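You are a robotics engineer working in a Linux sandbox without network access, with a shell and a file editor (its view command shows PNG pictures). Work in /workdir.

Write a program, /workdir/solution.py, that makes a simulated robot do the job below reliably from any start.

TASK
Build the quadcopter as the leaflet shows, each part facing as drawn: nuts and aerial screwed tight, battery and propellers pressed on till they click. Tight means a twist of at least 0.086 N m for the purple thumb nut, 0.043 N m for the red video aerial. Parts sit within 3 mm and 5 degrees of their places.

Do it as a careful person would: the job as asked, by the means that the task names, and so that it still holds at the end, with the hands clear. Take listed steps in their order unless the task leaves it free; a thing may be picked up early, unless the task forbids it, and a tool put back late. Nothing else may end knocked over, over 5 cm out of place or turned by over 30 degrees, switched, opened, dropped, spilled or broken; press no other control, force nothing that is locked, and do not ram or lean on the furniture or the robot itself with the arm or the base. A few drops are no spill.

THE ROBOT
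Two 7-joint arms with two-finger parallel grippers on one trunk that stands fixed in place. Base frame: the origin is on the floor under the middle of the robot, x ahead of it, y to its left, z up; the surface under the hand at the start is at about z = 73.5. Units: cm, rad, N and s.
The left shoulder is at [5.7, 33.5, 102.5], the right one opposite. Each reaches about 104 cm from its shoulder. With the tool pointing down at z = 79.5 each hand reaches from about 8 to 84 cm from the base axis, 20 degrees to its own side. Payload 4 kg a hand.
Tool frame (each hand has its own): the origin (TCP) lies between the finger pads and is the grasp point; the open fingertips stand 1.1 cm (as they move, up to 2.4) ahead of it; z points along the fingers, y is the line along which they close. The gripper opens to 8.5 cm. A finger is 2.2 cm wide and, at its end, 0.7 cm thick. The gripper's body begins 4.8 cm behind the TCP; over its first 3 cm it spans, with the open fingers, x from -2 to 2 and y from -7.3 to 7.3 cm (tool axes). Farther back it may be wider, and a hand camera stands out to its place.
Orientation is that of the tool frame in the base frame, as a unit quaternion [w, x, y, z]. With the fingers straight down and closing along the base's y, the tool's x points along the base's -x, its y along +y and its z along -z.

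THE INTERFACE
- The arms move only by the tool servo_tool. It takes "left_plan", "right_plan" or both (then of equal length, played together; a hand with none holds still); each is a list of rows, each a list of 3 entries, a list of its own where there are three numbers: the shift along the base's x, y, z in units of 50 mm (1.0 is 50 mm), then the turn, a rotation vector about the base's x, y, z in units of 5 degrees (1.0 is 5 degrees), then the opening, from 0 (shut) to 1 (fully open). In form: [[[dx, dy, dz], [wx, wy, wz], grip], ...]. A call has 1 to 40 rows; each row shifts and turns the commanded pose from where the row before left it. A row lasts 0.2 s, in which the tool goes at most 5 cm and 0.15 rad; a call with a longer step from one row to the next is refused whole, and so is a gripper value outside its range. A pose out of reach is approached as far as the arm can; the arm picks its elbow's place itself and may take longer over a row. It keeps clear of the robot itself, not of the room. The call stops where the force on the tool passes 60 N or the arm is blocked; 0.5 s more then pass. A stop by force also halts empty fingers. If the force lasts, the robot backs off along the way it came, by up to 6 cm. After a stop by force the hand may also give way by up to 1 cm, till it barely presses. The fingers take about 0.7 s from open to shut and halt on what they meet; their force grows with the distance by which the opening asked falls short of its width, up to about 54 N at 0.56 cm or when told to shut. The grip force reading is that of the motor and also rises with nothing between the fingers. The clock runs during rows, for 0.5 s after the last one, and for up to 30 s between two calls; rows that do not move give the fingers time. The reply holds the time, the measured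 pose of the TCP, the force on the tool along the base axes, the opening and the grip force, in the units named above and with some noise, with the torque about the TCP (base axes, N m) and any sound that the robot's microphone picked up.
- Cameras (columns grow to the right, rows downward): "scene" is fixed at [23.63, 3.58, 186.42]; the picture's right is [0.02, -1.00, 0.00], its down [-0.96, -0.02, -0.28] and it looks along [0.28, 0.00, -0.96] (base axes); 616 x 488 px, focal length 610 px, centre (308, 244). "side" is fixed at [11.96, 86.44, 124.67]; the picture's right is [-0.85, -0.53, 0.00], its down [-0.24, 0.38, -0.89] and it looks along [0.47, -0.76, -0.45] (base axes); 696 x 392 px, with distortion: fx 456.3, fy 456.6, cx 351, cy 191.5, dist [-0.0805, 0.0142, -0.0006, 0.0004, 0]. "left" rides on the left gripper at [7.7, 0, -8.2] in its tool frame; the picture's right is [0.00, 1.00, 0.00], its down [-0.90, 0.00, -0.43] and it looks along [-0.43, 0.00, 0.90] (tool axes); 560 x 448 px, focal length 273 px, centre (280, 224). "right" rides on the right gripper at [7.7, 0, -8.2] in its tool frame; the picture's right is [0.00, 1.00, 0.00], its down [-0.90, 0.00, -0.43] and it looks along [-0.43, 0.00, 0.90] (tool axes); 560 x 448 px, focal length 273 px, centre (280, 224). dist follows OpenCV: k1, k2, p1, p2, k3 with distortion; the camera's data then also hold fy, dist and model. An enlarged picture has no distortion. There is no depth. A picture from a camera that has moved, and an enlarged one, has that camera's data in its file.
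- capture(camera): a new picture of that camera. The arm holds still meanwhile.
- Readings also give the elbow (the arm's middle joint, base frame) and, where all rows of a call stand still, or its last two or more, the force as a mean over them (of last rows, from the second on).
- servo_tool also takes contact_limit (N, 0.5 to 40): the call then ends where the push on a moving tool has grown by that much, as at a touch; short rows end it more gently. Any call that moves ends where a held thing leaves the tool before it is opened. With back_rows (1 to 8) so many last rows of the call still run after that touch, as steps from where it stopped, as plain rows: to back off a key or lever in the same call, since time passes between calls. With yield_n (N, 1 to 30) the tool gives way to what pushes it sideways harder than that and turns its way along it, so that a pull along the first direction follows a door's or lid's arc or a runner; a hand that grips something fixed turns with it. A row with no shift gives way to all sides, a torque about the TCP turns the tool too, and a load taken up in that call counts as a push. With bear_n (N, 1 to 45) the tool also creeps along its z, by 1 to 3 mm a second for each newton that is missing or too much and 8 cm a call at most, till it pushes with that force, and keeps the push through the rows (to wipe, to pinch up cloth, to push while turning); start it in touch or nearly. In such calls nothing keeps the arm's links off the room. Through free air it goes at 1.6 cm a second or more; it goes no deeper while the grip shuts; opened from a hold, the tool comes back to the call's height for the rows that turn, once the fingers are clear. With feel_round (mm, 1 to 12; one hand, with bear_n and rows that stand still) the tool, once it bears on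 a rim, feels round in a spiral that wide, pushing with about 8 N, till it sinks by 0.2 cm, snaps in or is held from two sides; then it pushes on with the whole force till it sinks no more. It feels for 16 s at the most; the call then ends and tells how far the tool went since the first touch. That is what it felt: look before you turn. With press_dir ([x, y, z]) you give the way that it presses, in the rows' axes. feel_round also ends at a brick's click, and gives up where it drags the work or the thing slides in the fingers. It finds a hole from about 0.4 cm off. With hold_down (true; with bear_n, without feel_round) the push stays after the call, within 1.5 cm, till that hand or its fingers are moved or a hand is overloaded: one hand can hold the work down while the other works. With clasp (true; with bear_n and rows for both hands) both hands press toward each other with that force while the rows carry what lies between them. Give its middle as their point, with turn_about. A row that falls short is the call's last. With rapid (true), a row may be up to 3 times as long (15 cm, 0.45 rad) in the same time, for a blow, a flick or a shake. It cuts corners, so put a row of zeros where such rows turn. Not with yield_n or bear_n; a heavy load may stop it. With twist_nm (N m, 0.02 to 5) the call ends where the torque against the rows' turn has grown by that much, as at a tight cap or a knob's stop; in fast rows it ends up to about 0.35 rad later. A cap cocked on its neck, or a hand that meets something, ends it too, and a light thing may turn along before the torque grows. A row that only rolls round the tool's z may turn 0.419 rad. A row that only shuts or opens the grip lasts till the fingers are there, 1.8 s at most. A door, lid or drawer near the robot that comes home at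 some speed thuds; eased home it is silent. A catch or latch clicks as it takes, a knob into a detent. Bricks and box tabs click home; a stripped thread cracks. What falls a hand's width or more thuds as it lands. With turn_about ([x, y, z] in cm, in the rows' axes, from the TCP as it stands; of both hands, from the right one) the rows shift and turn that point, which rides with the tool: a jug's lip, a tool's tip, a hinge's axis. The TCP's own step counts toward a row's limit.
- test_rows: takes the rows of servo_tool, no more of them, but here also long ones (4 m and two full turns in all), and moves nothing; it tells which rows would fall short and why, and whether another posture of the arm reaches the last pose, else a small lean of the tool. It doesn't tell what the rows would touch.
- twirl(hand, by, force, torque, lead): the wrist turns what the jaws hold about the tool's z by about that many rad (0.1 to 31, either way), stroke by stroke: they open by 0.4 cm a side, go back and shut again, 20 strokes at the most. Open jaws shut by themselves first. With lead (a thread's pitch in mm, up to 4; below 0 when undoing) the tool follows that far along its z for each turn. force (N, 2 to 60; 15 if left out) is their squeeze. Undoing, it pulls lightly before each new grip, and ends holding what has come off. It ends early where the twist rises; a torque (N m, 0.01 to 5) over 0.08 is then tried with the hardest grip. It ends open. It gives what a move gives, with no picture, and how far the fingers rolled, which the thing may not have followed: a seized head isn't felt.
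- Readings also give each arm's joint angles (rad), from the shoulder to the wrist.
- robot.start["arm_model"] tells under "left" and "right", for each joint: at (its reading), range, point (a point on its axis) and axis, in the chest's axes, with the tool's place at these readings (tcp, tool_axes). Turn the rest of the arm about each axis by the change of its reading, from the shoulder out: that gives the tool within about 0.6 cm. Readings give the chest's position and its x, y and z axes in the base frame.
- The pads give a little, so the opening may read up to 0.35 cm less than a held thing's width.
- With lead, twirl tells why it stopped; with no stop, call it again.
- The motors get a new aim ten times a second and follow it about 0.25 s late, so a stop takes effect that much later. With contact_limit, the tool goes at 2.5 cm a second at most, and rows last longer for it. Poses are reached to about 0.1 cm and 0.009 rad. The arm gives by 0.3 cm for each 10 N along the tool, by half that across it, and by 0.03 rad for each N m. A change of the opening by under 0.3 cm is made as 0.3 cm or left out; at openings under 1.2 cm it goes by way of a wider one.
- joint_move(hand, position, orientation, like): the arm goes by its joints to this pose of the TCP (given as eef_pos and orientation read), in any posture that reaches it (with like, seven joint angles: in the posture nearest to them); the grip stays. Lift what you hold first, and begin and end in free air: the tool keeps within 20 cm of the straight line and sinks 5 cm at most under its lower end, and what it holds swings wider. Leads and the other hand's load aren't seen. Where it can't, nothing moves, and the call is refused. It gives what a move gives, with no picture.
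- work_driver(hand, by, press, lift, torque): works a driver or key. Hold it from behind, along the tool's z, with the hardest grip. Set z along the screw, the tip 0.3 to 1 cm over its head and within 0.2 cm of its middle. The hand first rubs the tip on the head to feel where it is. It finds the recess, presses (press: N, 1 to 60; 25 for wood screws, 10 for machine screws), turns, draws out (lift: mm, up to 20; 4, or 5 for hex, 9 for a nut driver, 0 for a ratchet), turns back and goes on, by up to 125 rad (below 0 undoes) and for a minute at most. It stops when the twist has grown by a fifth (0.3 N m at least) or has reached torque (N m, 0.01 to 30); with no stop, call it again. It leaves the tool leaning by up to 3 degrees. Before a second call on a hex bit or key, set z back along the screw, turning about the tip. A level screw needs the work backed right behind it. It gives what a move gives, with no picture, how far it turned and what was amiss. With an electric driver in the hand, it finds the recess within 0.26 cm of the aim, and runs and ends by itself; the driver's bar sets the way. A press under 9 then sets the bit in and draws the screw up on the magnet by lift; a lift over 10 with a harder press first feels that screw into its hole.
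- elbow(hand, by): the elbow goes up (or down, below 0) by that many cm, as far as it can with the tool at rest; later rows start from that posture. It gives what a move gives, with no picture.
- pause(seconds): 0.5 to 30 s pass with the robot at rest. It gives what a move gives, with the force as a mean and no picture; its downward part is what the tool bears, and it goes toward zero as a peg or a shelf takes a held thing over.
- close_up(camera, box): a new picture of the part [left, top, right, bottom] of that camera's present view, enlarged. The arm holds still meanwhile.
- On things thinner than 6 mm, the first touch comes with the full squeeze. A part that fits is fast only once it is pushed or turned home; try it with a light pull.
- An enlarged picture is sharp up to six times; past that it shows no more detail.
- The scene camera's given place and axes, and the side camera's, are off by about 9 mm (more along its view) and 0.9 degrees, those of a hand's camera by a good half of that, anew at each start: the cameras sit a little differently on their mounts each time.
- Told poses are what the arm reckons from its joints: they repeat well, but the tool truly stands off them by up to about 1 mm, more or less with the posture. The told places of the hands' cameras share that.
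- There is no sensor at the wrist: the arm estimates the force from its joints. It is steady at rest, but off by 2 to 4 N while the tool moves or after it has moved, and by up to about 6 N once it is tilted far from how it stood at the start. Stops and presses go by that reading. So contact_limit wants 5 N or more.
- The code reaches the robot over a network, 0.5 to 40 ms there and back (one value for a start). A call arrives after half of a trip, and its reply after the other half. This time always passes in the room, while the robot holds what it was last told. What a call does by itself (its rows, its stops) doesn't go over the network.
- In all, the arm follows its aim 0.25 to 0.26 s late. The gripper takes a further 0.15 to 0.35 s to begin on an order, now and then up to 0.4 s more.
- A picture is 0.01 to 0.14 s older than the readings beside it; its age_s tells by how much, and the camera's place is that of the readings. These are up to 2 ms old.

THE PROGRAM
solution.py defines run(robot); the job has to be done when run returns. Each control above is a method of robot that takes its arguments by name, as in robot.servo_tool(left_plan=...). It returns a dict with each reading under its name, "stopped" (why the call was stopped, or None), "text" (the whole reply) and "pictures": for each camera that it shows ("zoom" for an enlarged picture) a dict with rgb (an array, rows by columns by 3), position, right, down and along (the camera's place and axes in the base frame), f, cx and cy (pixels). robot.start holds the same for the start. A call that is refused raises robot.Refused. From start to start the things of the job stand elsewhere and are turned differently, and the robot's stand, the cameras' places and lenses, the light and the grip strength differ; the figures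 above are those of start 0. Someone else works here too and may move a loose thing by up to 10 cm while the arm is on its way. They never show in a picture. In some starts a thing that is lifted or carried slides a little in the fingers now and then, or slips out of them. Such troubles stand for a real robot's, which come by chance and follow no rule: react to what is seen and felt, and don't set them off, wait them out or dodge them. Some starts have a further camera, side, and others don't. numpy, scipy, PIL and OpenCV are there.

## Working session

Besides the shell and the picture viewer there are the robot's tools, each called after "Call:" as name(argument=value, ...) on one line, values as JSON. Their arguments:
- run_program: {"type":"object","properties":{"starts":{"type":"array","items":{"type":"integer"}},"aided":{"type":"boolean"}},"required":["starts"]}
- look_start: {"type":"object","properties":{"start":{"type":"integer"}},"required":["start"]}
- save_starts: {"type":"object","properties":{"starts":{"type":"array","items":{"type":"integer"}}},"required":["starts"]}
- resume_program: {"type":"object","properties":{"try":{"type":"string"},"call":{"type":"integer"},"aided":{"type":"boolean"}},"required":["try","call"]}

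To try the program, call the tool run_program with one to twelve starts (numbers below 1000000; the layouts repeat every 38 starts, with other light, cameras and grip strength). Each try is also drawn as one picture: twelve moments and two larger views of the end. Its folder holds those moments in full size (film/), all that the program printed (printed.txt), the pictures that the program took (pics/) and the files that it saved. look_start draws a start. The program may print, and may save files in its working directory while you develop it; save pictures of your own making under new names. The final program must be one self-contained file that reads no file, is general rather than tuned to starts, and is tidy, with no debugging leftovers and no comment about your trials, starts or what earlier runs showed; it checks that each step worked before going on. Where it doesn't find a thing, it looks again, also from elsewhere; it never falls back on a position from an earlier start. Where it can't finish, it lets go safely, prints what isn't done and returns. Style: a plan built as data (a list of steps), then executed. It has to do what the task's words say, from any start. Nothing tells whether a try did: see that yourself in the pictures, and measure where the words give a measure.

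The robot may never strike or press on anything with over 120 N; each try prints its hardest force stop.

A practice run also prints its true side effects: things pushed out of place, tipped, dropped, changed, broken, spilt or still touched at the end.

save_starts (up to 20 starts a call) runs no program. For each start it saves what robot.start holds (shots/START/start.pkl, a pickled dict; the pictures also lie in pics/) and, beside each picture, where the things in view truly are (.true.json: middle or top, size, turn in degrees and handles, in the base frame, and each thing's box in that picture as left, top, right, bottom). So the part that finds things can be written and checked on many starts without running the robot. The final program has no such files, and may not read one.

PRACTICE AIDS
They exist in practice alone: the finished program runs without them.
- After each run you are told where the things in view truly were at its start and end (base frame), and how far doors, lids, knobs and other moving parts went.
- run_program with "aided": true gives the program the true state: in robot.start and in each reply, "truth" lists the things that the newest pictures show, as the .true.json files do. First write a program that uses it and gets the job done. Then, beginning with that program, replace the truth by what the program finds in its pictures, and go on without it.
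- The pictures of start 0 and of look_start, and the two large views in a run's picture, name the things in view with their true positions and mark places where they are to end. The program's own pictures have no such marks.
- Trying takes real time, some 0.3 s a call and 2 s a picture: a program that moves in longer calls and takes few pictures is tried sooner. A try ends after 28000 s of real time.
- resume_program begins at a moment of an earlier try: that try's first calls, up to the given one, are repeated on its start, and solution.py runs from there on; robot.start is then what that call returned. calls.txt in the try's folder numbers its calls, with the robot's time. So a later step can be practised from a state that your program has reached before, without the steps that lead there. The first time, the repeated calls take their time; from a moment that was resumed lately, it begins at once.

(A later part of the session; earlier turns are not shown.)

```bash
cd /workdir && cat src/g_kinds.py src/h_bench.py
```

```text
# ----------------------------------------------------------------------------
# The kinds of thing on the table, and the plan.
# ----------------------------------------------------------------------------

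UPRIGHT = np.eye(4)
ACROSS, ALONG, ENDWISE = ([axis, -axis] for axis in np.eye(3)[[1, 0, 2]])
ROUND = [heading(angle) for angle in range(0, 360, 15)]


@dataclass
class Grip:
    """A place for the jaws: its middle, its width, the lines to close along and how far below it the tips go."""
    point: tuple
    width: float
    lines: list
    depth: float
    drawback: float = 0.0

    def turned(self, angle):
        T = turn("z", angle)
        return replace(self, point=apply(T, self.point), lines=list(apply(T, self.lines).round(9)))

    def level_lines(self, T):
        """The lines that lie most nearly level when the part has this pose."""
        slopes = abs(np.array(self.lines) @ T[2, :3])
        return [line for line, slope in zip(self.lines, slopes) if slope < min(0.6, slopes.min() + 0.12)]


class Kind:
    """A kind of thing.

    The period is the turn about z after which it looks the same, 0 if it is round.
    The rest is the way it lies on the table, unless it has fallen.
    """

    def __init__(self, name, solids, grips=(), period=360, rest=UPRIGHT):
        self.name, self.shape, self.grips, self.period, self.rest = name, Shape(solids), grips, period, rest
        low, high = self.shape.points.min(0), self.shape.points.max(0)
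        self.bounds = Shape([prism(oblong(low[0], high[0], low[1], high[1]), low[2], high[2], "unsure")])
        self.spins = range(0, 360, period or 15)

    @cached_property
    def pattern(self):
        return Pattern(self.shape, self.rest, self.period or 1 if tilt_of(self.rest) < 5 else 360)

    @cached_property
    def silhouettes(self):
        return Silhouettes(self.shape)

    @cached_property
    def cloud(self):
        return self.shape.surface(0.35 if self.shape.radius < 20 else 1.2)


def spare_grips(xs, z, width, lines):
    """Grips for a part that has fallen, which are used only if the usual ones are blocked."""
    return [Grip((x, 0, z), width, lines, 0.5, 1.5 + 0.1 * abs(x)) for x in xs]


ARM_GRIPS = [Grip((2.0, 0, 1.7), 1.61, ACROSS, 0.65), Grip((4.6, 0, 1.6), 1.42, ACROSS, 0.65, 0.3),
             Grip((MOTOR, 0, 3.2), 2.8, ROUND, 0.6, 0.6), *spare_grips([0], 3.5, 1.61, ALONG + ACROSS),
             *spare_grips([-0.4], 2.3, 3.0, ENDWISE), *spare_grips([4.9], 1.65, 1.32, ENDWISE),
             *spare_grips([MOTOR], 1.9, 3.2, ROUND[::2]), *spare_grips([MOTOR], 2.47, 4.95, ENDWISE)]
PROPELLER_GRIPS = [Grip((0, 0, 1.3), 1.42, ROUND, 0.5),
                   *[Grip((x, 0, 0.35), width, ACROSS, 0.8, x).turned(angle)
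                     for x, width in ((3.1, 1.48), (5.0, 1.4)) for angle in (0, 120, 240)]]
BOARD_GRIPS = [Grip((0, 0, 0.8), 3.9, ACROSS, 0.5), *spare_grips([0], 0.45, 3.9, ACROSS),
               *[grip.turned(angle) for grip in spare_grips([1.5], 0.45, 3.9, ACROSS) for angle in (0, 90, 180, 270)]]
BATTERY_GRIPS = [Grip((0, 0, 2.1), 3.51, ACROSS, 0.75), Grip((0, 0, 2.1), 7.22, ALONG, 0.8, 0.6),
                 *spare_grips([0, -3, 3], 1.5, 3.51, ACROSS), *spare_grips([0, -3, 3], 1.5, 2.97, ENDWISE),
                 *spare_grips([0, -3, 3], 0.6, 3.51, ACROSS)]
CAMERA_GRIPS = [Grip((0, 0, 1.7), 2.4, ACROSS, 0.65), *spare_grips([0], 1.2, 2.4, ACROSS),
                *spare_grips([0.6], 1.6, 3.2, ALONG), *spare_grips([0], 1.22, 2.45, ENDWISE)]
AERIAL_GRIPS = [Grip((0, 0, 6.05), 1.79, ROUND, 0.8), Grip((0, 0, 3.6), 7.21, ENDWISE, 0.6, 0.8),
                *spare_grips([0], 0.9, 1.31, ROUND), *spare_grips([0], 3.6, 0.85, ROUND)]
NUT_GRIPS = [Grip((0, 0, 1.45), 1.54, ROUND, 0.37), *[Grip((0, 0, z), 1.54, ROUND, 0.4, 1.5) for z in (0.9, 0.35)],
             Grip((0, 0, 0.9), 1.79, ENDWISE, 0.4, 1.5)]

LEAFLET = Kind("leaflet", leaflet())
BOTTOM = Kind("bottom plate", bottom_plate(),
              [Grip((0, 0, 0.65), 6.6, ACROSS, 0.4), *spare_grips([-5.9, 6.1], 0.65, 4.2, ACROSS)])
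TOP = Kind("top plate", top_plate(), [Grip((0, 0, 0.9), 4.22, ACROSS, 0.42), Grip((0, 0, 0.8), 7.92, ALONG, 0.35, 1.0),
                                      *spare_grips([-5.9, 6.1], 0.14, 4.2, ACROSS)])
YELLOW_PROPELLER = Kind("yellow propeller", propeller("yellow", 1), PROPELLER_GRIPS, 120)
BLUE_PROPELLER = Kind("blue propeller", propeller("blue", -1), PROPELLER_GRIPS, 120)
BATTERY = Kind("battery", battery(), BATTERY_GRIPS)
RED_ARM = Kind("red arm", motor_arm("red"), ARM_GRIPS)
WHITE_ARM = Kind("white arm", motor_arm("white"), ARM_GRIPS)
DRIVER = Kind("driver board", driver_board(), BOARD_GRIPS)
CONTROLLER = Kind("flight controller", controller(), [*BOARD_GRIPS, Grip((0, 0, 0.8), 3.9, ALONG, 0.5, 0.3)])
AERIAL = Kind("aerial", aerial(), AERIAL_GRIPS, 0, shift(z=0.65) @ turn("y", 87.4))
STAND = Kind("stand", stand(), period=90)
CAMERA = Kind("camera", drone_camera(), CAMERA_GRIPS)
NUT = Kind("thumb nut", thumb_nut(), NUT_GRIPS, 0)

# What to look for and how many, the things that are hardest to mistake first.
INVENTORY = [(LEAFLET, 1), (BOTTOM, 1), (TOP, 1), (YELLOW_PROPELLER, 2), (BLUE_PROPELLER, 2), (BATTERY, 1),
             (RED_ARM, 2), (WHITE_ARM, 2), (DRIVER, 1), (CONTROLLER, 1), (AERIAL, 1), (STAND, 1), (CAMERA, 1), (NUT, 4)]
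EARLY = (DRIVER, CONTROLLER, CAMERA)
PROPELLERS = (YELLOW_PROPELLER, BLUE_PROPELLER)


@dataclass
class Step:
    """A part goes onto its seat, a pose on the host.

    It is free from lead cm above the seat, and slides down to stop cm above it. From there it
    is screwed or pressed home. Once snug, a screw is tightened by a turn under a push (N).
    """
    name: str
    kind: Kind
    host: str
    seat: np.ndarray
    lead: float
    stop: float = 0.0
    fastening: str = "none"
    tightening: float = 0.0
    push: float = 0.0


BASE = "bottom plate"
QUARTERS = {"front left": 45, "front right": -45, "rear left": 135, "rear right": -135}
PLAN = [
    Step("driver board", DRIVER, BASE, shift(z=0.91), 2.5),
    Step("flight controller", CONTROLLER, BASE, shift(z=1.86), 1.55),
    Step("camera", CAMERA, BASE, shift(6.4, 0, 0.89), 0.75),
    *[Step(f"{quarter} arm", RED_ARM if "front" in quarter else WHITE_ARM, BASE,
           turn("z", angle) @ shift(STUD, 0, 0.04), 4.55) for quarter, angle in QUARTERS.items()],
    Step("top plate", TOP, BASE, shift(z=ROOF + 0.04), 1.55),
    *[Step(f"{quarter} nut", NUT, BASE, turn("z", angle) @ shift(STUD, 0, ROOF + 0.33), 1.25, 0.41, "screw", 56, 15)
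      for quarter, angle in QUARTERS.items()],
    Step("aerial", AERIAL, "top plate", shift(-6.4, 0, 0.52), 0.7, 0.2, "screw", 16, 7),
    Step("battery", BATTERY, "top plate", shift(z=0.38), 0.9, 0.13, "press"),
    *[Step(f"{quarter} propeller", BLUE_PROPELLER if quarter in ("front left", "rear right") else YELLOW_PROPELLER,
           f"{quarter} arm", shift(MOTOR, 0, BELL + 0.07), 0.8, 0.14, "press") for quarter in QUARTERS],
]


def place_in_drone(step):
    """A step's seat in the frame of the bottom plate."""
    host = [other for other in PLAN if other.name == step.host]
    return place_in_drone(host[0]) @ step.seat if host else step.seat


# ----------------------------------------------------------------------------
# The bench: where everything is, and where there is room.
# ----------------------------------------------------------------------------

ON_TABLE = (1.5, 1.5, 0.01, 0.03, 0.03, 20)


class Part:
    """A thing with its pose, None while that is not known; a mounted part rides on the base."""

    def __init__(self, kind):
        self.kind, self.shape = kind, kind.shape
        self.base, self.placed = None, None
        self.pinches, self.snug = [], False

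    @property
    def pose(self):
        if self.base is None:
            return self.placed
        return None if self.base.pose is None else self.base.pose @ self.placed

    @pose.setter
    def pose(self, T):
        self.placed = T if self.base is None else inverse(self.base.pose) @ T

    def ride_on(self, base):
        T, self.base = self.pose, base
        self.pose = T

    @property
    def middle(self):
        return apply(self.pose, self.shape.middle)

    @property
    def cloud(self):
        return apply(self.pose, self.kind.cloud)


class Bench:
    def __init__(self):
        self.parts = [Part(kind) for kind, count in INVENTORY for _ in range(count)]
        self.leaflet, self.base = self.parts[:2]
        self.built = {BASE: self.base}
        self.drone = self.whole = BOTTOM
        self.table, self.floor = None, None

    def known(self, but=()):
        return [part for part in self.parts if part.pose is not None and part not in but]

    def loose(self):
        return [part for part in self.known([self.base]) if part.kind.grips and part.base is None]

    def perched(self):
        """The part that is on the drone but not yet mounted, if any."""
        return next((part for part in self.parts if part.base and part not in self.built.values()), None)

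    def near(self, place, distance, but=()):
        return [part for part in self.known(but) if np.linalg.norm(part.middle - place) < distance + part.shape.radius]

    def scene(self, place, distance, but=()):
        return [(part.shape, part.pose) for part in self.near(place, distance, but)]

    def remodel(self):
        """Put together how the drone looks as far as it is built, and how with all that is on it."""
        def joined(parts):
            return Kind("drone", [*BOTTOM.shape.solids,
                                  *(solid.moved(part.placed) for part in parts if part.base for solid in part.shape.solids)])
        self.drone = joined(self.built.values())
        self.whole = joined(self.parts) if self.perched() else self.drone

    def looks_of(self, part):
        return self.whole if part is self.base else part.kind

    def pieces_of(self, part):
        return [other for other in self.parts if part in (other, other.base)]

    def missing(self):
        return [part for part in self.parts if part.base is None and part.pose is None]

    def room(self, form, T, but=(), within=3.0):
        """The least gap between a shape and the things around it; the leaflet is given a wide berth."""
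        gap = within
        for part in self.near(apply(T, form.middle), form.radius + within, but):
            berth = 1.0 if part.kind is LEAFLET else 0.0
            gap = min(gap, form.gap(apply(inverse(T) @ part.pose, part.kind.cloud), gap + berth) - berth)
        return gap

    def neighbours(self, form, T, within, but=()):
        """The loose parts that come near a shape, the nearest first."""
        gaps = {part: form.gap(apply(inverse(T), part.cloud), within) for part in self.loose() if part not in but}
        return sorted((part for part in gaps if gaps[part] < within), key=gaps.get)

    def confirm(self, views):
        """Measure the things anew where they were thought to be, and forget those that aren't there.

        The drone is also sought afresh, since much of it still seems to fit when it has turned a little.
        """
        chart = Chart(views, self.table)
        for part in [self.base, *self.loose()]:
            if part.pose is not None:
                kind = self.looks_of(part)
                proposals = chart.matches(kind.pattern, np.zeros(chart.size, bool), 3) if part is self.base else []
                trials = [self.trial(views, kind, guess, 1.0) for _, guess in [(1.0, part.pose), *proposals]]
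                merit, T = max(trials, key=lambda trial: trial[0])
                part.pose = T if merit > (0.2 if part is self.base else 0.35) else None

    def identify(self, views, wanted):
        """Find the wanted parts in the views, among the things that are not yet accounted for."""
        for part in wanted:
            part.pose = None
        screen = None if self.leaflet.pose is None else apply(self.leaflet.pose, LEAFLET.shape.points)
        chart = Chart(views, self.table, screen)
        taken = chart.covered(np.concatenate([np.zeros((1, 3))] + [part.cloud for part in self.known([self.leaflet])]), 0.35)
        for kind in dict.fromkeys(map(self.looks_of, wanted)):
            missing = [part for part in wanted if self.looks_of(part) is kind]
            proposals = chart.matches(kind.pattern, taken, len(missing) + 5)
            trials = [self.trial(views, kind, guess, score) for score, guess in proposals]
            for score, T in sorted(trials, key=lambda trial: -trial[0]):
                if missing and score > 0.25 and taken[chart.cells(apply(T, kind.cloud))].mean() < 0.55:
                    missing.pop().pose = T
                    taken |= chart.covered(apply(T, kind.cloud), 0.35)

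    def trial(self, views, kind, guess, score):
        """Fit a proposal to the views that show it best; its merit and its pose."""
        def merit(view):
            shown = view.inside(view.project(apply(guess, kind.shape.points))).mean()
            return shown - 0.5 * abs(unit(view.eye - guess[:3, 3])[2] - 0.87)
        outcomes = []
        for view in sorted(views, key=merit)[-3:]:
            if merit(view) > max(map(merit, views)) - 0.3:
                found = fit([view], kind.shape, guess, [self.floor], ON_TABLE, 1.0)
                outcomes.append((np.sqrt(score) * found.score * likeness(view, kind.shape, found.pose), found.pose))
        return max(outcomes, key=lambda outcome: outcome[0])
```

```bash
cd /workdir && cat src/m_build.py src/z_run.py
```

```text
# ----------------------------------------------------------------------------
# Building: mounting one part after the other.
# ----------------------------------------------------------------------------

PITCH = 0.7
SNUG, TIGHT, AMPLE = 0.05, 0.13, 0.3


class Mounting:
    """One step of the plan, done with a part that the hand has taken."""

    def __init__(self, handler, step, transfer):
        self.handler, self.step, self.hand = handler, step, transfer.hand
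        self.part, self.host = transfer.part, handler.bench.built[step.host]
        self.seat_on_host = inverse(self.host.pose) @ transfer.goal

    @property
    def seat(self):
        return self.host.pose @ self.seat_on_host

    @property
    def clicked(self):
        return any(hand.clicked for hand in self.handler.hands)

    def insert(self):
        """Lower the load over its pins. Once it is on them it is not pulled back, as the drone might come with it."""
        hand, step = self.hand, self.step
        self.handler.travel(hand, shift(z=step.lead + 1.0) @ self.seat @ inverse(hand.load_pose))
        for _ in range(4):
            height = self.settle(self.line_up())
            if step.kind is NUT and height < 0.17:
                hand.load_pose, hand.origin = hand.load_pose @ NUT_TURNED_OVER, hand.origin @ NUT_TURNED_OVER
                raise Trouble(f"the {step.name} is upside down, as it meets no thread")
            if height < max(step.stop + 0.25, step.lead - 0.4):
                self.part.pose = hand.tool @ hand.load_pose
                self.part.ride_on(self.handler.bench.base)
                return
            hand.slide((step.lead + 0.6 - height) * UP)
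        raise Trouble(f"the {step.name} does not go down onto its seat")

    def settle(self, goal):
        """Lower the load, feeling round with a light push if it catches; how high above the goal it is then."""
        hand = self.hand
        if self.handler.lower(hand, goal) > self.step.stop + 0.25:
            hand.play([hand.row()] * 3, bear_n=7, feel_round=2)
            hand.bear(1)
            self.handler.check_load(hand)
        return self.handler.height_over(hand, goal)

    def line_up(self):
        """Bring the load just over its seat, by pictures that show both; the pose to lower it to."""
        hand, part = self.hand, self.part
        for attempt in range(4):
            view = hand.shoot_at(np.r_[self.host.cloud, apply(hand.tool @ hand.load_pose, part.shape.points)], 0.3)
            self.handler.measure_load(hand, view)
            self.handler.measure_host(hand, view, self.host, 0.3 if attempt else 1.0)
            goal = self.seat
            if not part.kind.period:
                goal = goal @ turn("z", yaw_of(inverse(goal) @ part.pose))
            off = inverse(goal) @ part.pose
            if attempt and np.linalg.norm(off[:2, 3]) < 0.07 and abs(yaw_of(off)) < 0.7:
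                break
            hand.go(shift(z=self.step.lead + 0.35) @ goal @ inverse(hand.load_pose))
            self.handler.check_load(hand)
        return goal

    def screw(self):
        """Twirl the load down till it is snug, and tighten it. Twirling a snug part would spin the whole drone."""
        hand, part = self.hand, self.part
        grip_height = hand.tool[2, 3] - part.pose[2, 3]
        hand.load = None
        for _ in range(7):
            if not part.snug:
                reply = hand.send("twirl", hand=hand.name, by=13, force=15, torque=SNUG, lead=PITCH)
                part.snug = "twist" in str(reply["stopped"])
            if self.recentre(grip_height) < 0.13 and part.snug:
                for _ in range(3):
                    if self.tighten() > TIGHT:
                        return
                    self.recentre(grip_height)
            part.snug = False
        raise Trouble(f"the {self.step.name} does not screw tight")

    def recentre(self, grip_height):
        """Bring the open fingers squarely round the part, with room to turn; its height over the seat."""
        hand = self.hand
        hand.set_opening(max(hand.width, hand.grip.width + 0.7))
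        height = self.measure()[2, 3]
        place = apply(self.seat, (0, 0, max(0, height) + grip_height))
        starts = np.array([tool_at(place, yaw_of(hand.tool @ DOWN) + back) for back in (0, 45, 90)])
        hand.go(starts[np.argmin(np.maximum(hand.strain(starts), hand.strain(starts @ turn("z", self.step.tightening))))])
        return height

    def tighten(self):
        """Turn on with the hardest grip, pushing so that the drone does not turn along; how far the twist rose (N m)."""
        hand, step = self.hand, self.step

        def twist_after(degrees):
            hand.play([hand.row(rotation=-np.radians(degrees) * UP)], bear_n=step.push)
            return hand.reading("wrist_torque")[2]

        hand.set_opening(0)
        hand.bear(step.push)
        at_rest = np.mean([twist_after(0) for _ in range(4)])
        twists, reached = [], 0.0
        while len(twists) < (8 if reached < AMPLE else 6):
            twists.append(twist_after(step.tightening / 8) - at_rest)
            reached = max(reached, sum(twists[-3:]) / 3)
        hand.bear(1)
        hand.set_opening(hand.grip.width + 0.7)
        return reached

    def square_up(self):
        """Turn the load back on its shaft if it has turned in the fingers."""
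        hand = self.hand
        for _ in range(2):
            self.part.pose = hand.tool @ hand.load_pose
            load_pose = self.handler.measure_grasp(hand, self.part, hand.grip)
            hand.load_pose = hand.load_pose if load_pose is None else load_pose
            error = yaw_of(inverse(self.seat) @ hand.tool @ hand.load_pose)
            if abs(error) < 2:
                return
            hand.go(about(self.seat[:3, 3], turn("z", -error)) @ hand.tool)

    def press(self):
        """Press the load down, harder and harder, till it clicks."""
        hand = self.hand
        if self.step.kind in PROPELLERS and not self.clicked:
            self.square_up()
        for force in (20, 33, 45, 45):
            if not self.clicked:
                hand.bear(force)
        for _ in range(3):
            if not self.clicked:
                hand.slide(-0.25 * UP)
        hand.bear(1, 8)

    def measure(self):
        """Measure the part on the drone; its pose as seen from its seat."""
        hand, part, step = self.hand, self.part, self.step
        view = hand.shoot_at(np.r_[self.host.cloud, part.cloud], 0.3)
        self.handler.measure_host(hand, view, self.host, 0.8)
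        spins = (0, 8, -8, 16, -16, 24, -24) if part.kind in PROPELLERS else (0,)
        guesses = [self.seat @ flat(0, 0, spin, z) for spin in spins for z in np.arange(0, step.stop + step.lead, 0.3)]
        slack = THREADED if step.fastening == "screw" else LOOSELY_SEATED
        found = best_fit(view, part.shape, guesses, self.handler.surroundings(hand, view, part), slack, 0.4)
        if found.score < SURE:
            part.ride_on(None)
            part.pose = None
            raise Trouble(f"the {step.name} is not on its seat")
        part.pose = found.pose
        return inverse(self.seat) @ found.pose

    def sits_right(self):
        """Whether the part is on its seat. Round parts and propellers may be turned any way."""
        off = self.measure()
        return np.linalg.norm(off[:3, 3]) < 0.25 and tilt_of(off) < 4 and (abs(yaw_of(off)) < 4 or self.part.kind.period < 360)

    def finish(self):
        """Fasten the part, let go of it and check it."""
        hand, step = self.hand, self.step
        if step.fastening == "screw":
            self.screw()
        if step.fastening == "press":
            self.press()
        self.handler.release(hand)
        if not self.sits_right():
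            raise Trouble(f"the {step.name} does not sit right")
        if step.fastening == "press" and not self.clicked:
            raise Trouble(f"the {step.name} did not click")
        if step.kind not in PROPELLERS:
            self.part.pose = self.seat
        self.handler.bench.built[step.name] = self.part
        self.handler.bench.remodel()
        hand.shunned.clear()


class Builder(Handler):
    def seats(self, step):
        return [self.bench.built[step.host].pose @ step.seat @ turn("z", spin) for spin in step.kind.spins]

    def is_on_pins(self, step, part):
        """Whether a part has fallen right onto its place."""
        offsets = (inverse(seat) @ part.pose for seat in self.seats(step))
        return any(apart(part.shape, off, shift(z=off[2, 3])) < 0.8 and -0.3 < off[2, 3] < step.lead for off in offsets)

    def fetch(self, step):
        """Take up a part for a step, after moving what keeps it from going straight to its seat."""
        bench = self.bench
        for _ in range(MOST_MOVES):
            parts = [part for part in bench.loose() if part.kind is step.kind]
            if not parts:
                raise Trouble(f"the {step.kind.name} was not found")
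            self.site = np.r_[bench.base.pose[:2, 3], yaw_of(bench.base.pose)]
            seats = self.seats(step)
            options = [best_transfer(bench, self.hands, part, part.pose, seats, True) for part in parts]
            hampering = bench.neighbours(step.kind.shape, seats[0], 0.8)
            reachable = any(options) or any(best_transfer(bench, self.hands, parts[0], seat, [seat], True) for seat in seats)
            if not reachable:
                hampering += [part for part in bench.loose() if in_the_way(self.site, part, part.pose)]
            if not reachable and not hampering:
                self.drag_drone()
            elif hampering or not any(options):
                self.move_aside((hampering + parts)[0])
            elif self.take(transfer := min(filter(None, options), key=lambda option: option.cost)):
                return transfer
        raise Trouble(f"no {step.kind.name} could be taken up")

    def mount(self, step):
        bench = self.bench
        if bench.base.pose is None:
            raise Trouble(f"the {BASE} was not found")
        for part in bench.loose():
            if part.kind is step.kind and self.is_on_pins(step, part):
                part.ride_on(bench.base)
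        if bench.perched():
            return self.mend(step, bench.perched())
        transfer = self.fetch(step)
        # Should this try fail, the next one is made with another hold.
        transfer.hand.shunned.append((transfer.goal @ transfer.hold, 0.6))
        for hand in self.hands:
            hand.clicked = False
        mounting = Mounting(self, step, transfer)
        mounting.insert()
        mounting.finish()

    def mend(self, step, part):
        """Go on with a part that was left on the drone unfinished."""
        seat = min(self.seats(step), key=lambda seat: apart(part.shape, seat, part.pose))
        transfer = best_transfer(self.bench, self.hands, part, seat, [seat], True)
        if transfer is None:
            raise Trouble(f"the {step.name} can't be reached")
        mounting = Mounting(self, step, transfer)
        self.approach(transfer)
        sits_right = mounting.sits_right()
        self.grasp(transfer)
        if not sits_right:
            mounting.settle(mounting.seat)
        mounting.finish()

    def stand_clear(self):
        for hand in self.hands:
            self.let_go(hand)
        for hand in self.hands:
            self.park(hand)

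    def recover(self):
        self.stand_clear()
        self.review()


# ----------------------------------------------------------------------------
# The job.
# ----------------------------------------------------------------------------

ATTEMPTS = 10


def persist(action, remedy):
    """Try an action, with the remedy after each failure; whether it worked in the end."""
    for attempt in range(ATTEMPTS):
        try:
            if attempt:
                remedy()
            action()
            return True
        except Exception as trouble:
            report(trouble)
    return False


def report(trouble):
    print(f"Trouble: {trouble}.")


def run(robot):
    builder = Builder(robot)
    jobs = [("finding the parts", builder.survey, builder.stand_clear),
            ("clearing a place to build", builder.prepare_site, builder.recover),
            *[(f"mounting the {step.name}", partial(builder.mount, step), builder.recover) for step in PLAN]]
    while jobs and persist(*jobs[0][1:]):
        jobs.pop(0)
    persist(builder.stand_clear, builder.stand_clear)
    print("Not done: " + ", ".join(name for name, *_ in jobs) if jobs else "The quadcopter is built.")
```

```bash
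cd /workdir && cat src/i_choose.py src/j_move.py
```

```text
# ----------------------------------------------------------------------------
# Choosing: grasps, places to set things down, and the place to build.
# ----------------------------------------------------------------------------

LEANS = (0, 12, -12, 24, -24, 35, -35, 45, -45, 52, -52)
PLAYS = (1.5, 0.8)
LEAST_ROOM = 0.12
PINCH_TRIALS = 8000
STAND_OFF = shift(z=-4.5)
LIFT = np.arange(0, 6, 0.25)
RAKE_OPENING, RAKE_LENGTH, DRAG_LENGTH = 0.8, 8.0, 3.5


@dataclass
class Transfer:
    """A way to take a part somewhere; the hold is the tool's pose in the part's frame."""
    part: Part
    hand: Hand
    grip: Grip
    hold: np.ndarray
    opening: float
    goal: np.ndarray
    cost: float


def lean_of(T):
    return np.degrees(np.arccos(np.clip(-T[..., 2, 2], -1, 1)))


def jaws_at(point, across):
    """The frame at a point that has its y along the closing line and its z as nearly upright as may be."""
    ahead = unit(np.cross(across, UP))
    return pose(np.column_stack([ahead, across, np.cross(ahead, across)]), point)


def holds_on(grips, T, leans):
    """The grips, tool poses (in the part's frame) and drawbacks with which a part can be taken up.

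    A leaning finger dips one corner, so it holds the part near that corner, and deeper if it can.
    """
    for grip in grips:
        point = apply(T, grip.point)
        for across in (T[:3, :3] @ line for line in grip.level_lines(T)):
            frame = inverse(T) @ jaws_at(point, across)
            deepest = point[2] - TABLE - 0.2 - abs(across[2]) * (grip.width / 2 + 1.5)
            for lean in leans:
                sine, cosine = np.sin(np.radians(lean)), np.cos(np.radians(lean))
                aside = np.clip(sine, -0.5, 0.5)
                for depth in {min(deepest, grip.depth + more) for more in ((0, 0.6) if lean else (0,))}:
                    beyond = (depth - (1.1 - abs(aside)) * abs(sine)) / cosine
                    if beyond > -0.05:
                        hold = frame @ turn("y", -lean) @ DOWN @ shift(-aside, 0, beyond - fingertip(grip.width))
                        yield grip, hold, grip.drawback + max(0, 0.35 - beyond)


def room_to_grip(bench, part, T, grip, hold, opening):
    """The least gap around the hand, open and shut, when it is at a part in this pose."""
    tool, gap = T @ hold, 1.0
    for width in (opening, grip.width + 0.3):
        form = form_of_hand(width)
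        heights = apply(tool, form.points)[:, 2] - TABLE
        if heights.min() < 0.1 or heights[form.points[:, 2] < -3].min() < 0.8:
            return -1.0
        if form.gap(apply(inverse(hold), part.kind.cloud), 0.1) < 0.03:
            return -1.0
        gap = bench.room(form, tool, [part], gap)
    return gap


def pinch(part, tips):
    """The grip and the hold that fingers get with their tips in this pose, or None if they don't meet it squarely."""
    points = apply(inverse(tips), part.cloud)
    points = points[(abs(points[:, 0]) < 1.1) & (points[:, 2] < 0)]
    low, high = points[:, 1].min(), points[:, 1].max()
    inner = points[(abs(points[:, 0]) < 0.9) & (points[:, 2] < -0.25)]
    sides = [inner[abs(inner[:, 1] - y) < 0.07][:, ::2] for y in (low, high)]
    if not (0.5 < high - low < 7.5 and all(map(len, sides))):
        return None
    if cKDTree(sides[0]).query(sides[1])[0].min() > 0.15 + 0.15 * (high - low):
        return None
    frame = inverse(part.pose) @ tips @ shift(y=(low + high) / 2)
    x, z = np.concatenate(sides).mean(0)
    return Grip(apply(frame, (x, 0, z)), high - low, [frame[:3, 1]], -z), frame @ shift(z=-fingertip(high - low))


def seek_pinches(bench, hands, part):
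    """Makeshift grips, holds and drawbacks for a part that lies where none of its grips has room."""
    generator, found = np.random.default_rng(), []
    lines = np.array([line for grip in part.kind.grips for line in grip.lines]) @ part.pose[:3, :3].T
    lines = lines[abs(lines[:, 2]) < 0.7]
    for _ in range(PINCH_TRIALS if len(lines) else 0):
        lean, aside, depth = generator.uniform((-50, -0.8, 0.3), (50, 0.8, 1.0))
        tips = jaws_at(generator.choice(part.cloud), generator.choice(lines)) @ turn("y", lean) @ DOWN @ shift(aside, 0, depth)
        grip, hold = pinch(part, tips) or (None, None)
        if grip and min(hand.strain(part.pose @ hold) for hand in hands) < 1:
            if room_to_grip(bench, part, part.pose, grip, hold, grip.width + PLAYS[-1]) > LEAST_ROOM:
                found.append((grip, hold, 3 - min(grip.depth, 0.7) + 0.1 * np.linalg.norm(grip.point - part.shape.middle)))
        if len(found) == 60:
            break
    return found


def best_transfer(bench, hands, part, start, goals, straight):
    """The cheapest way to take a part from a pose to one of the goals, or None.

    If it is to go straight onto the drone, the tool has to point down, best with its camera over the drone.
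    """
    grips = [grip for grip in part.kind.grips if grip.drawback <= 1 or not straight]
    holds = list(holds_on(grips, start, (0,)) if straight else chain(holds_on(grips, start, LEANS), part.pinches))
    if not holds or not len(goals):
        return None
    grips, in_part, drawbacks = map(np.array, zip(*holds))
    picks, places = start @ in_part, np.array(goals)[:, None] @ in_part
    turning = np.arccos(np.clip(((places[..., :3, :3] * picks[:, :3, :3]).sum((-1, -2)) - 1) / 2, -1, 1))
    tips, half_widths = np.array([(fingertip(grip.width), grip.width / 2 + 1) for grip in grips]).T
    x, y, z, height = np.moveaxis(places[..., 2, :], -1, 0)
    barred = (height + tips * z - 1.1 * abs(x) - half_widths * abs(y) < TABLE) | (lean_of(places) > (2 if straight else 62))
    awkward = drawbacks + 0.05 * turning + (lean_of(picks) + lean_of(places)) / 80 + np.where(barred, np.inf, 0)
    inward = (bench.base.pose[:3, 3] - goals[0][:3, 3]) * (1, 1, 0)
    if straight and np.linalg.norm(inward) > 3:
        awkward += 0.02 * (np.linalg.norm(inward) - places[..., :3, 0] @ inward)
    strains = np.array([np.broadcast_arrays(*(np.maximum(hand.strain(T), hand.strain(T @ STAND_OFF)) for T in (picks, places)))
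                        for hand in hands])
    costs = awkward + np.where(strains.max(1) > 1, np.inf, 0.5 * (strains ** 2).sum(1))

    @lru_cache(None)
    def room_at_start(k):
        grip, hold = grips[k], in_part[k]
        openings = [min(FULL_OPENING, grip.width + play) for play in PLAYS]
        rooms = [room_to_grip(bench, part, start, grip, hold, opening) for opening in openings]
        return (rooms[0], openings[0]) if rooms[0] >= min(0.5, rooms[1]) else (rooms[1], openings[1])

    best = None
    for index in np.argsort(costs, axis=None)[:3000]:
        h, g, k = np.unravel_index(index, costs.shape)
        if costs[h, g, k] >= (best.cost - 0.05 if best else np.inf):
            break
        grip, hold, (room, opening) = grips[k], in_part[k], room_at_start(k)
        if room > LEAST_ROOM:
            room = min(room, room_to_grip(bench, part, goals[g], grip, hold, grip.width + 0.7))
            cost = costs[h, g, k] + max(0, 0.6 - room)
            if room > LEAST_ROOM and (best is None or cost < best.cost):
                best = Transfer(part, hands[h], grip, hold, opening, goals[g], cost)
    return best


def gap_to_drone(sites, points):
    """How far points lie from the finished drone's arms and body, for sites given as (x, y, yaw)."""
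    sites = np.asarray(sites, float)
    local = (points[:, :2] @ [1, 1j] - (sites[..., :2] @ [1, 1j])[..., None]) * np.exp(-1j * np.radians(sites[..., 2:] + 45))
    along, aside = np.maximum(abs(local.real), abs(local.imag)), np.minimum(abs(local.real), abs(local.imag))
    return np.minimum(np.hypot(np.maximum(along - STUD - MOTOR, 0), aside) - 1.6, abs(local) - 8.2)


def in_the_way(sites, part, T):
    """Whether a loose part in this pose hampers the building, or could no longer be taken up."""
    grip = apply(T, [part.kind.grips[0].point])
    wide_berth = 8.0 if part.kind in PROPELLERS else 4.0
    return ((gap_to_drone(sites, apply(T, part.kind.cloud[::25])).min(-1) < 1.5)
            | (gap_to_drone(sites, grip)[..., 0] < wide_berth))


def best_site(bench, hands):
    """Where to build, as (x, y, yaw): where the fewest things have to be moved beforehand."""
    here = (*bench.base.pose[:2, 3], yaw_of(bench.base.pose))
    sites = np.array([here, *product(range(36, 72, 2), range(-30, 31, 2), here[2] + np.arange(-45, 45, 15))])
    moved = np.arange(len(sites)) > 0
    motors = (sites[:, :2] @ [1, 1j])[:, None] + (STUD + MOTOR) * np.exp(1j * np.radians(sites[:, 2:] + CORNERS))
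    motors = np.stack([motors.real, motors.imag], -1)
    shoulders = np.array([hand.shoulder[:2] for hand in hands])
    to_motors = np.linalg.norm(motors - shoulders[:, None, None], axis=-1)
    to_middle = np.linalg.norm(sites[:, :2] - shoulders[:, None], axis=-1)
    reaches_motors = (to_motors.max(-1) < 69) & (to_motors.min(-1) > 30)
    reaches_body = (to_middle < 61) & (to_middle > 37)

    cost = moved * (1.0 + 0.01 * np.linalg.norm(sites[:, :2] - here[:2], axis=1) + 0.001 * abs(sites[:, 2] - here[2]))
    takes = np.linalg.norm(here[:2] - shoulders, axis=1) < 73
    cost += moved * ~(takes[:, None] & (to_middle < 69)).any(0)
    cost += 0.05 * np.maximum(0, to_middle.min(0) - 55)
    cost += 50 * ((to_motors.min(0).max(-1) > 68) | ~reaches_body.any(0) | (inland(bench.table, motors).min(-1) < 5))
    for part in bench.known([bench.base]):
        if part.kind is LEAFLET:
            cost += 50 * (gap_to_drone(sites, part.cloud[part.cloud[:, 2] < TABLE + 1]).min(-1) < 6)
        elif part.kind is STAND:
            cost += 50 * (gap_to_drone(sites, part.cloud[::25]).min(-1) < 2)
        else:
            takes = np.linalg.norm(part.middle[:2] - shoulders, axis=1) < 70
            delivers = takes[:, None] & (reaches_motors if part.kind in PROPELLERS else reaches_body)
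            hampers = in_the_way(sites, part, part.pose) & (moved | (part.kind not in EARLY))
            cost += np.maximum(hampers, 0.8 * ~delivers.any(0))
    return sites[cost.argmin()]


def free_spots(bench, hands, part, site):
    """Places with room for a part, however it lies, the best first."""
    spots = np.array(list(product(range(28, 80, 2), range(-56, 57, 2))), float)
    size = part.shape.radius
    others = np.concatenate([other.cloud[::8] for other in bench.known([part])])
    room = cKDTree(others[others[:, 2] < TABLE + 8, :2]).query(spots)[0] - size
    clear = gap_to_drone(site, spots) > max(size + 2, 8.5 if part.kind in PROPELLERS else 5)
    reach = np.array([np.linalg.norm(spots - hand.shoulder[:2], axis=1) for hand in hands])
    cost = (0.3 * np.maximum(0, 6 - room) + 0.03 * np.linalg.norm(spots - part.middle[:2], axis=1)
            + 0.1 * np.maximum(0, abs(reach - 51).min(0) - 11))
    order = [k for k in np.argsort(cost) if clear[k] and room[k] > 1.5 and inland(bench.table, spots[k]) > size + 3]
    chosen = []
    for spot in spots[order]:
        if all(np.linalg.norm(spot - other) > 5 for other in chosen):
            chosen.append(spot)
    return chosen


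def resting(kind, spot, rest=UPRIGHT):
    """The poses of a part at rest on a spot."""
    foot = np.r_[apply(rest, kind.shape.middle)[:2], apply(rest, kind.shape.points)[:, 2].min() * (tilt_of(rest) > 1)]
    return [flat(*spot, yaw, TABLE) @ shift(*-foot) @ rest for yaw in range(0, 360, 15)]


def tippings(part, tilt):
    """The ways to tilt a part by so much from upright that, let go of on the table, it ends more upright than it is."""
    lines = {tuple(line.round(3)) for grip in part.kind.grips for line in grip.level_lines(part.pose) if line[2] == 0}
    angles = np.arange(tilt + 6, 181, 2)
    for line in map(unit, sorted(lines)):
        ups = Rotation.from_rotvec(np.outer(angles, line), degrees=True).as_matrix()[:, 2]
        heights = ((part.kind.cloud.mean(0) - part.shape.points) @ ups.T).max(0)
        if angles[np.diff(heights, append=np.inf) > 0][0] < tilt_of(part.pose) - 40:
            yield from_step(np.r_[0, 0, 0, np.radians(tilt) * line])


def best_relay(bench, hands, part, site, seats):
    """A way to set a part down upright on a free spot from which it can go to its seat, or else toward that."""
    def transfer(start, spot, rests=(UPRIGHT,)):
        return best_transfer(bench, hands, part, start, [T for rest in rests for T in resting(part.kind, spot, rest)], False)

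    spots = free_spots(bench, hands, part, site)
    options = (transfer(part.pose, spot) for spot in spots)
    options = list(islice((way for way in options if way and best_transfer(bench, hands, part, way.goal, seats, True)), 3))
    if options:
        return options[np.argmin([option.cost + 0.1 * k for k, option in enumerate(options)])]
    middle = np.mean([hand.shoulder[:2] for hand in hands], 0) + (42, 0)
    spots = sorted(spots, key=lambda spot: np.linalg.norm(spot - middle))[:8]
    for tilt, spot in product([0, *range(10, int(tilt_of(part.pose)) - 50, 10)], spots):
        option = transfer(part.pose, spot, tippings(part, tilt) if tilt else [UPRIGHT])
        if option:
            return option
    for spot in spots:
        goals = resting(part.kind, spot, pose(part.pose[:3, :3]))
        costs = np.array([way.cost if (way := transfer(T, spot)) else np.inf for T in goals[::2]])
        goals = [T for T, cost in zip(goals[::2], costs) if cost < costs.min() + 0.3] or goals[3:14]
        option = best_transfer(bench, hands, part, part.pose, goals, False)
        if option:
            return option
    return None


def can_be_taken(bench, hands, part, T):
    return best_transfer(bench, hands, part, T, [T], False) is not None


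def best_rake(bench, hands, part):
    """A way to draw a part over the table with the fingertips, as (hand, first tool pose, shift), or None."""
    form, cloud = form_of_hand(RAKE_OPENING), part.cloud
    options = []
    for hand, turned, lean, aside in product(hands, np.arange(-180, 180, 22.5), (0, 24, -24, 40, -40), (0, 1.5, -1.5)):
        outward = np.degrees(np.arctan2(*(part.middle - hand.shoulder)[1::-1])) + turned
        tool = tool_at(part.middle + aside * heading(outward + 90), outward + 180 * (lean < 0), lean)
        tool = shift(z=max(TABLE, cloud[:, 2].min()) + 0.25 - apply(tool, form.points)[:, 2].min()) @ tool
        while hand.strain(tool) < 2 and form.gap(apply(inverse(tool), cloud), 0.5) < 0.5:
            tool = shift(*0.5 * heading(outward)) @ tool
        way = -RAKE_LENGTH * heading(outward)
        if hand.strain(tool) < 0.95 and inland(bench.table, part.middle + way) > part.shape.radius:
            options.append((hand.strain(tool) + abs(turned) / 60 + abs(aside) / 4, hand, tool, way))
    for _, hand, tool, way in sorted(options, key=lambda option: option[0]):
        stages = [shift(*share * way) for share in np.linspace(0, 1, 6)]
        if (all(bench.room(form, stage @ tool, [part]) > 0.2 for stage in stages)
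                and all(bench.room(part.shape, stage @ part.pose, [part]) > 0 for stage in stages[3:])):
            return hand, tool, way
    return None


def best_drag(bench, hands):
    """A way to drag the drone clear of what lies against it, as (hold on one of its parts, shift), or None."""
    pieces = bench.pieces_of(bench.base)
    holds = [best_transfer(bench, hands, piece, piece.pose, [piece.pose], True) for piece in pieces]

    def merit(way):
        rooms = [bench.room(bench.drone.shape, shift(*share * way) @ bench.base.pose, pieces) for share in (0.3, 0.6, 1)]
        reach = min(np.linalg.norm((bench.base.middle + way - hand.shoulder)[:2]) for hand in hands)
        return sum(rooms) + 3 * min(0, *rooms) - 0.1 * abs(reach - 50)
    way = max((DRAG_LENGTH * heading(angle) for angle in range(0, 360, 20)), key=merit)
    return (min(filter(None, holds), key=lambda hold: hold.cost), way) if any(holds) else None


def way_out(bench, hand):
    """The shift after which a load can be lifted straight up, since something may hang over it."""
    forms = [(hand.load.shape, hand.tool @ hand.load_pose), (form_of_hand(hand.width), hand.tool)]
    margins = [max(0.15, bench.room(form, T, [hand.load], 0.5)) for form, T in forms]

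    def drawback(way):
        shifts = [*np.linspace(0, way, 8)[1:], *(way + rise * UP for rise in LIFT)]
        shortfalls = [margin - bench.room(form, shift(*step) @ T, [hand.load], margin)
                      for step in shifts for (form, T), margin in zip(forms, margins)]
        return sum(shortfalls) + np.linalg.norm(way) / 10
    ways = [0.3 * UP + length * heading(angle) for length in (1.5, 3.5, 5.5) for angle in range(0, 360, 30)]
    return 0.3 * UP if drawback(0.3 * UP) < 0.3 else min([0.3 * UP, *ways], key=drawback)


def best_berth(bench, hand, site):
    """Where to put a load down again: where it came from, if that is an open place on the table, or on a free spot."""
    part, origin = hand.load, hand.origin
    on_table = apply(origin, part.shape.points)[:, 2].min() < TABLE + 0.6
    if on_table and all(bench.room(part.shape, shift(z=rise) @ origin, [part], 0.5) > 0.3 for rise in LIFT):
        return origin
    goals = [resting(part.kind, spot, pose(origin[:3, :3]))[0] for spot in free_spots(bench, [hand], part, site)[:6]]
    return min(goals, key=lambda T: hand.strain(T @ inverse(hand.load_pose)), default=origin)


# ----------------------------------------------------------------------------
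# Moving through free air.
# ----------------------------------------------------------------------------

RISES = (0, 0.7, 1.5, 2.5, 3.5, 5, 6.5, 8, 12, 17, 24)


class Mover:
    def __init__(self, robot):
        readings = dict(robot.start)
        self.hands = [Hand(robot, name, readings) for name in ("left", "right")]
        self.bench = Bench()

    def park(self, hand):
        if not hand.parked:
            self.cross(hand, tool_at((38, 54 * hand.side, TABLE + 32), 90 * hand.side))
            hand.parked = True

    def head_for(self, hand, goal):
        """Move to a pose in free air, or as near as the arm can, with the other hand out of the way."""
        self.park(self.hands[hand is self.hands[0]])
        hand.parked = False
        self.cross(hand, goal)

    def travel(self, hand, goal):
        self.head_for(hand, goal)
        if hand.miss(goal) > 0.4:
            hand.go(goal)
        if hand.miss(goal) > 0.4 or hand.flipped and not hand.load:
            hand.shunned.append((goal, 2.0))
            raise Trouble(f"the {hand.name} hand fell short of its pose")

    def cross(self, hand, goal):
        """Move to a pose over all that lies between. A load is kept low, so that it can't fall far."""
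        if hand.flipped and not hand.load:
            hand.unwind()
        forms = [(form_of_hand(max(hand.width, hand.opening)), UPRIGHT)]
        route = [hand.tool, *hand.route(hand.tool, goal, 0.5)]
        if hand.load:
            forms.append((hand.load.kind.bounds, hand.load_pose))
            route = [shift(z=min(hand.tool[2, 3], goal[2, 3]) - T[2, 3]) @ T for T in route]

        def is_clear(T):
            return all(apply(T @ held, form.points)[:, 2].min() > TABLE + 1.0
                       and self.bench.room(form, T @ held, [hand.load], 1.2) >= 1.2 for form, held in forms)

        rises = [next((rise for rise in RISES if is_clear(shift(z=rise) @ T)), RISES[-1]) for T in route]
        heights = np.where(rises, [T[2, 3] + rise for T, rise in zip(route, rises)], 0)
        route = [shift(z=max(0, z - T[2, 3])) @ T for T, z in zip(route, ndimage.maximum_filter1d(heights, 7))]
        arrived = hand.go(*route[:-1:2], route[-1], goal)
        self.check_load(hand)
        if not arrived:
            raise Trouble(f"the {hand.name} hand was stopped on its way")

    def check_load(self, hand):
        part = hand.load
        if part and hand.width < 0.1:
            hand.set_opening(1.5)
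            part.ride_on(None)
            hand.load, part.pose = None, None
            raise Trouble(f"the {part.kind.name} slipped out of the fingers")
        if part and hand.width < hand.grip.width - 0.45:
            hand.grip = replace(hand.grip, width=hand.width)
            raise Trouble(f"the {part.kind.name} has shifted in the fingers")
```

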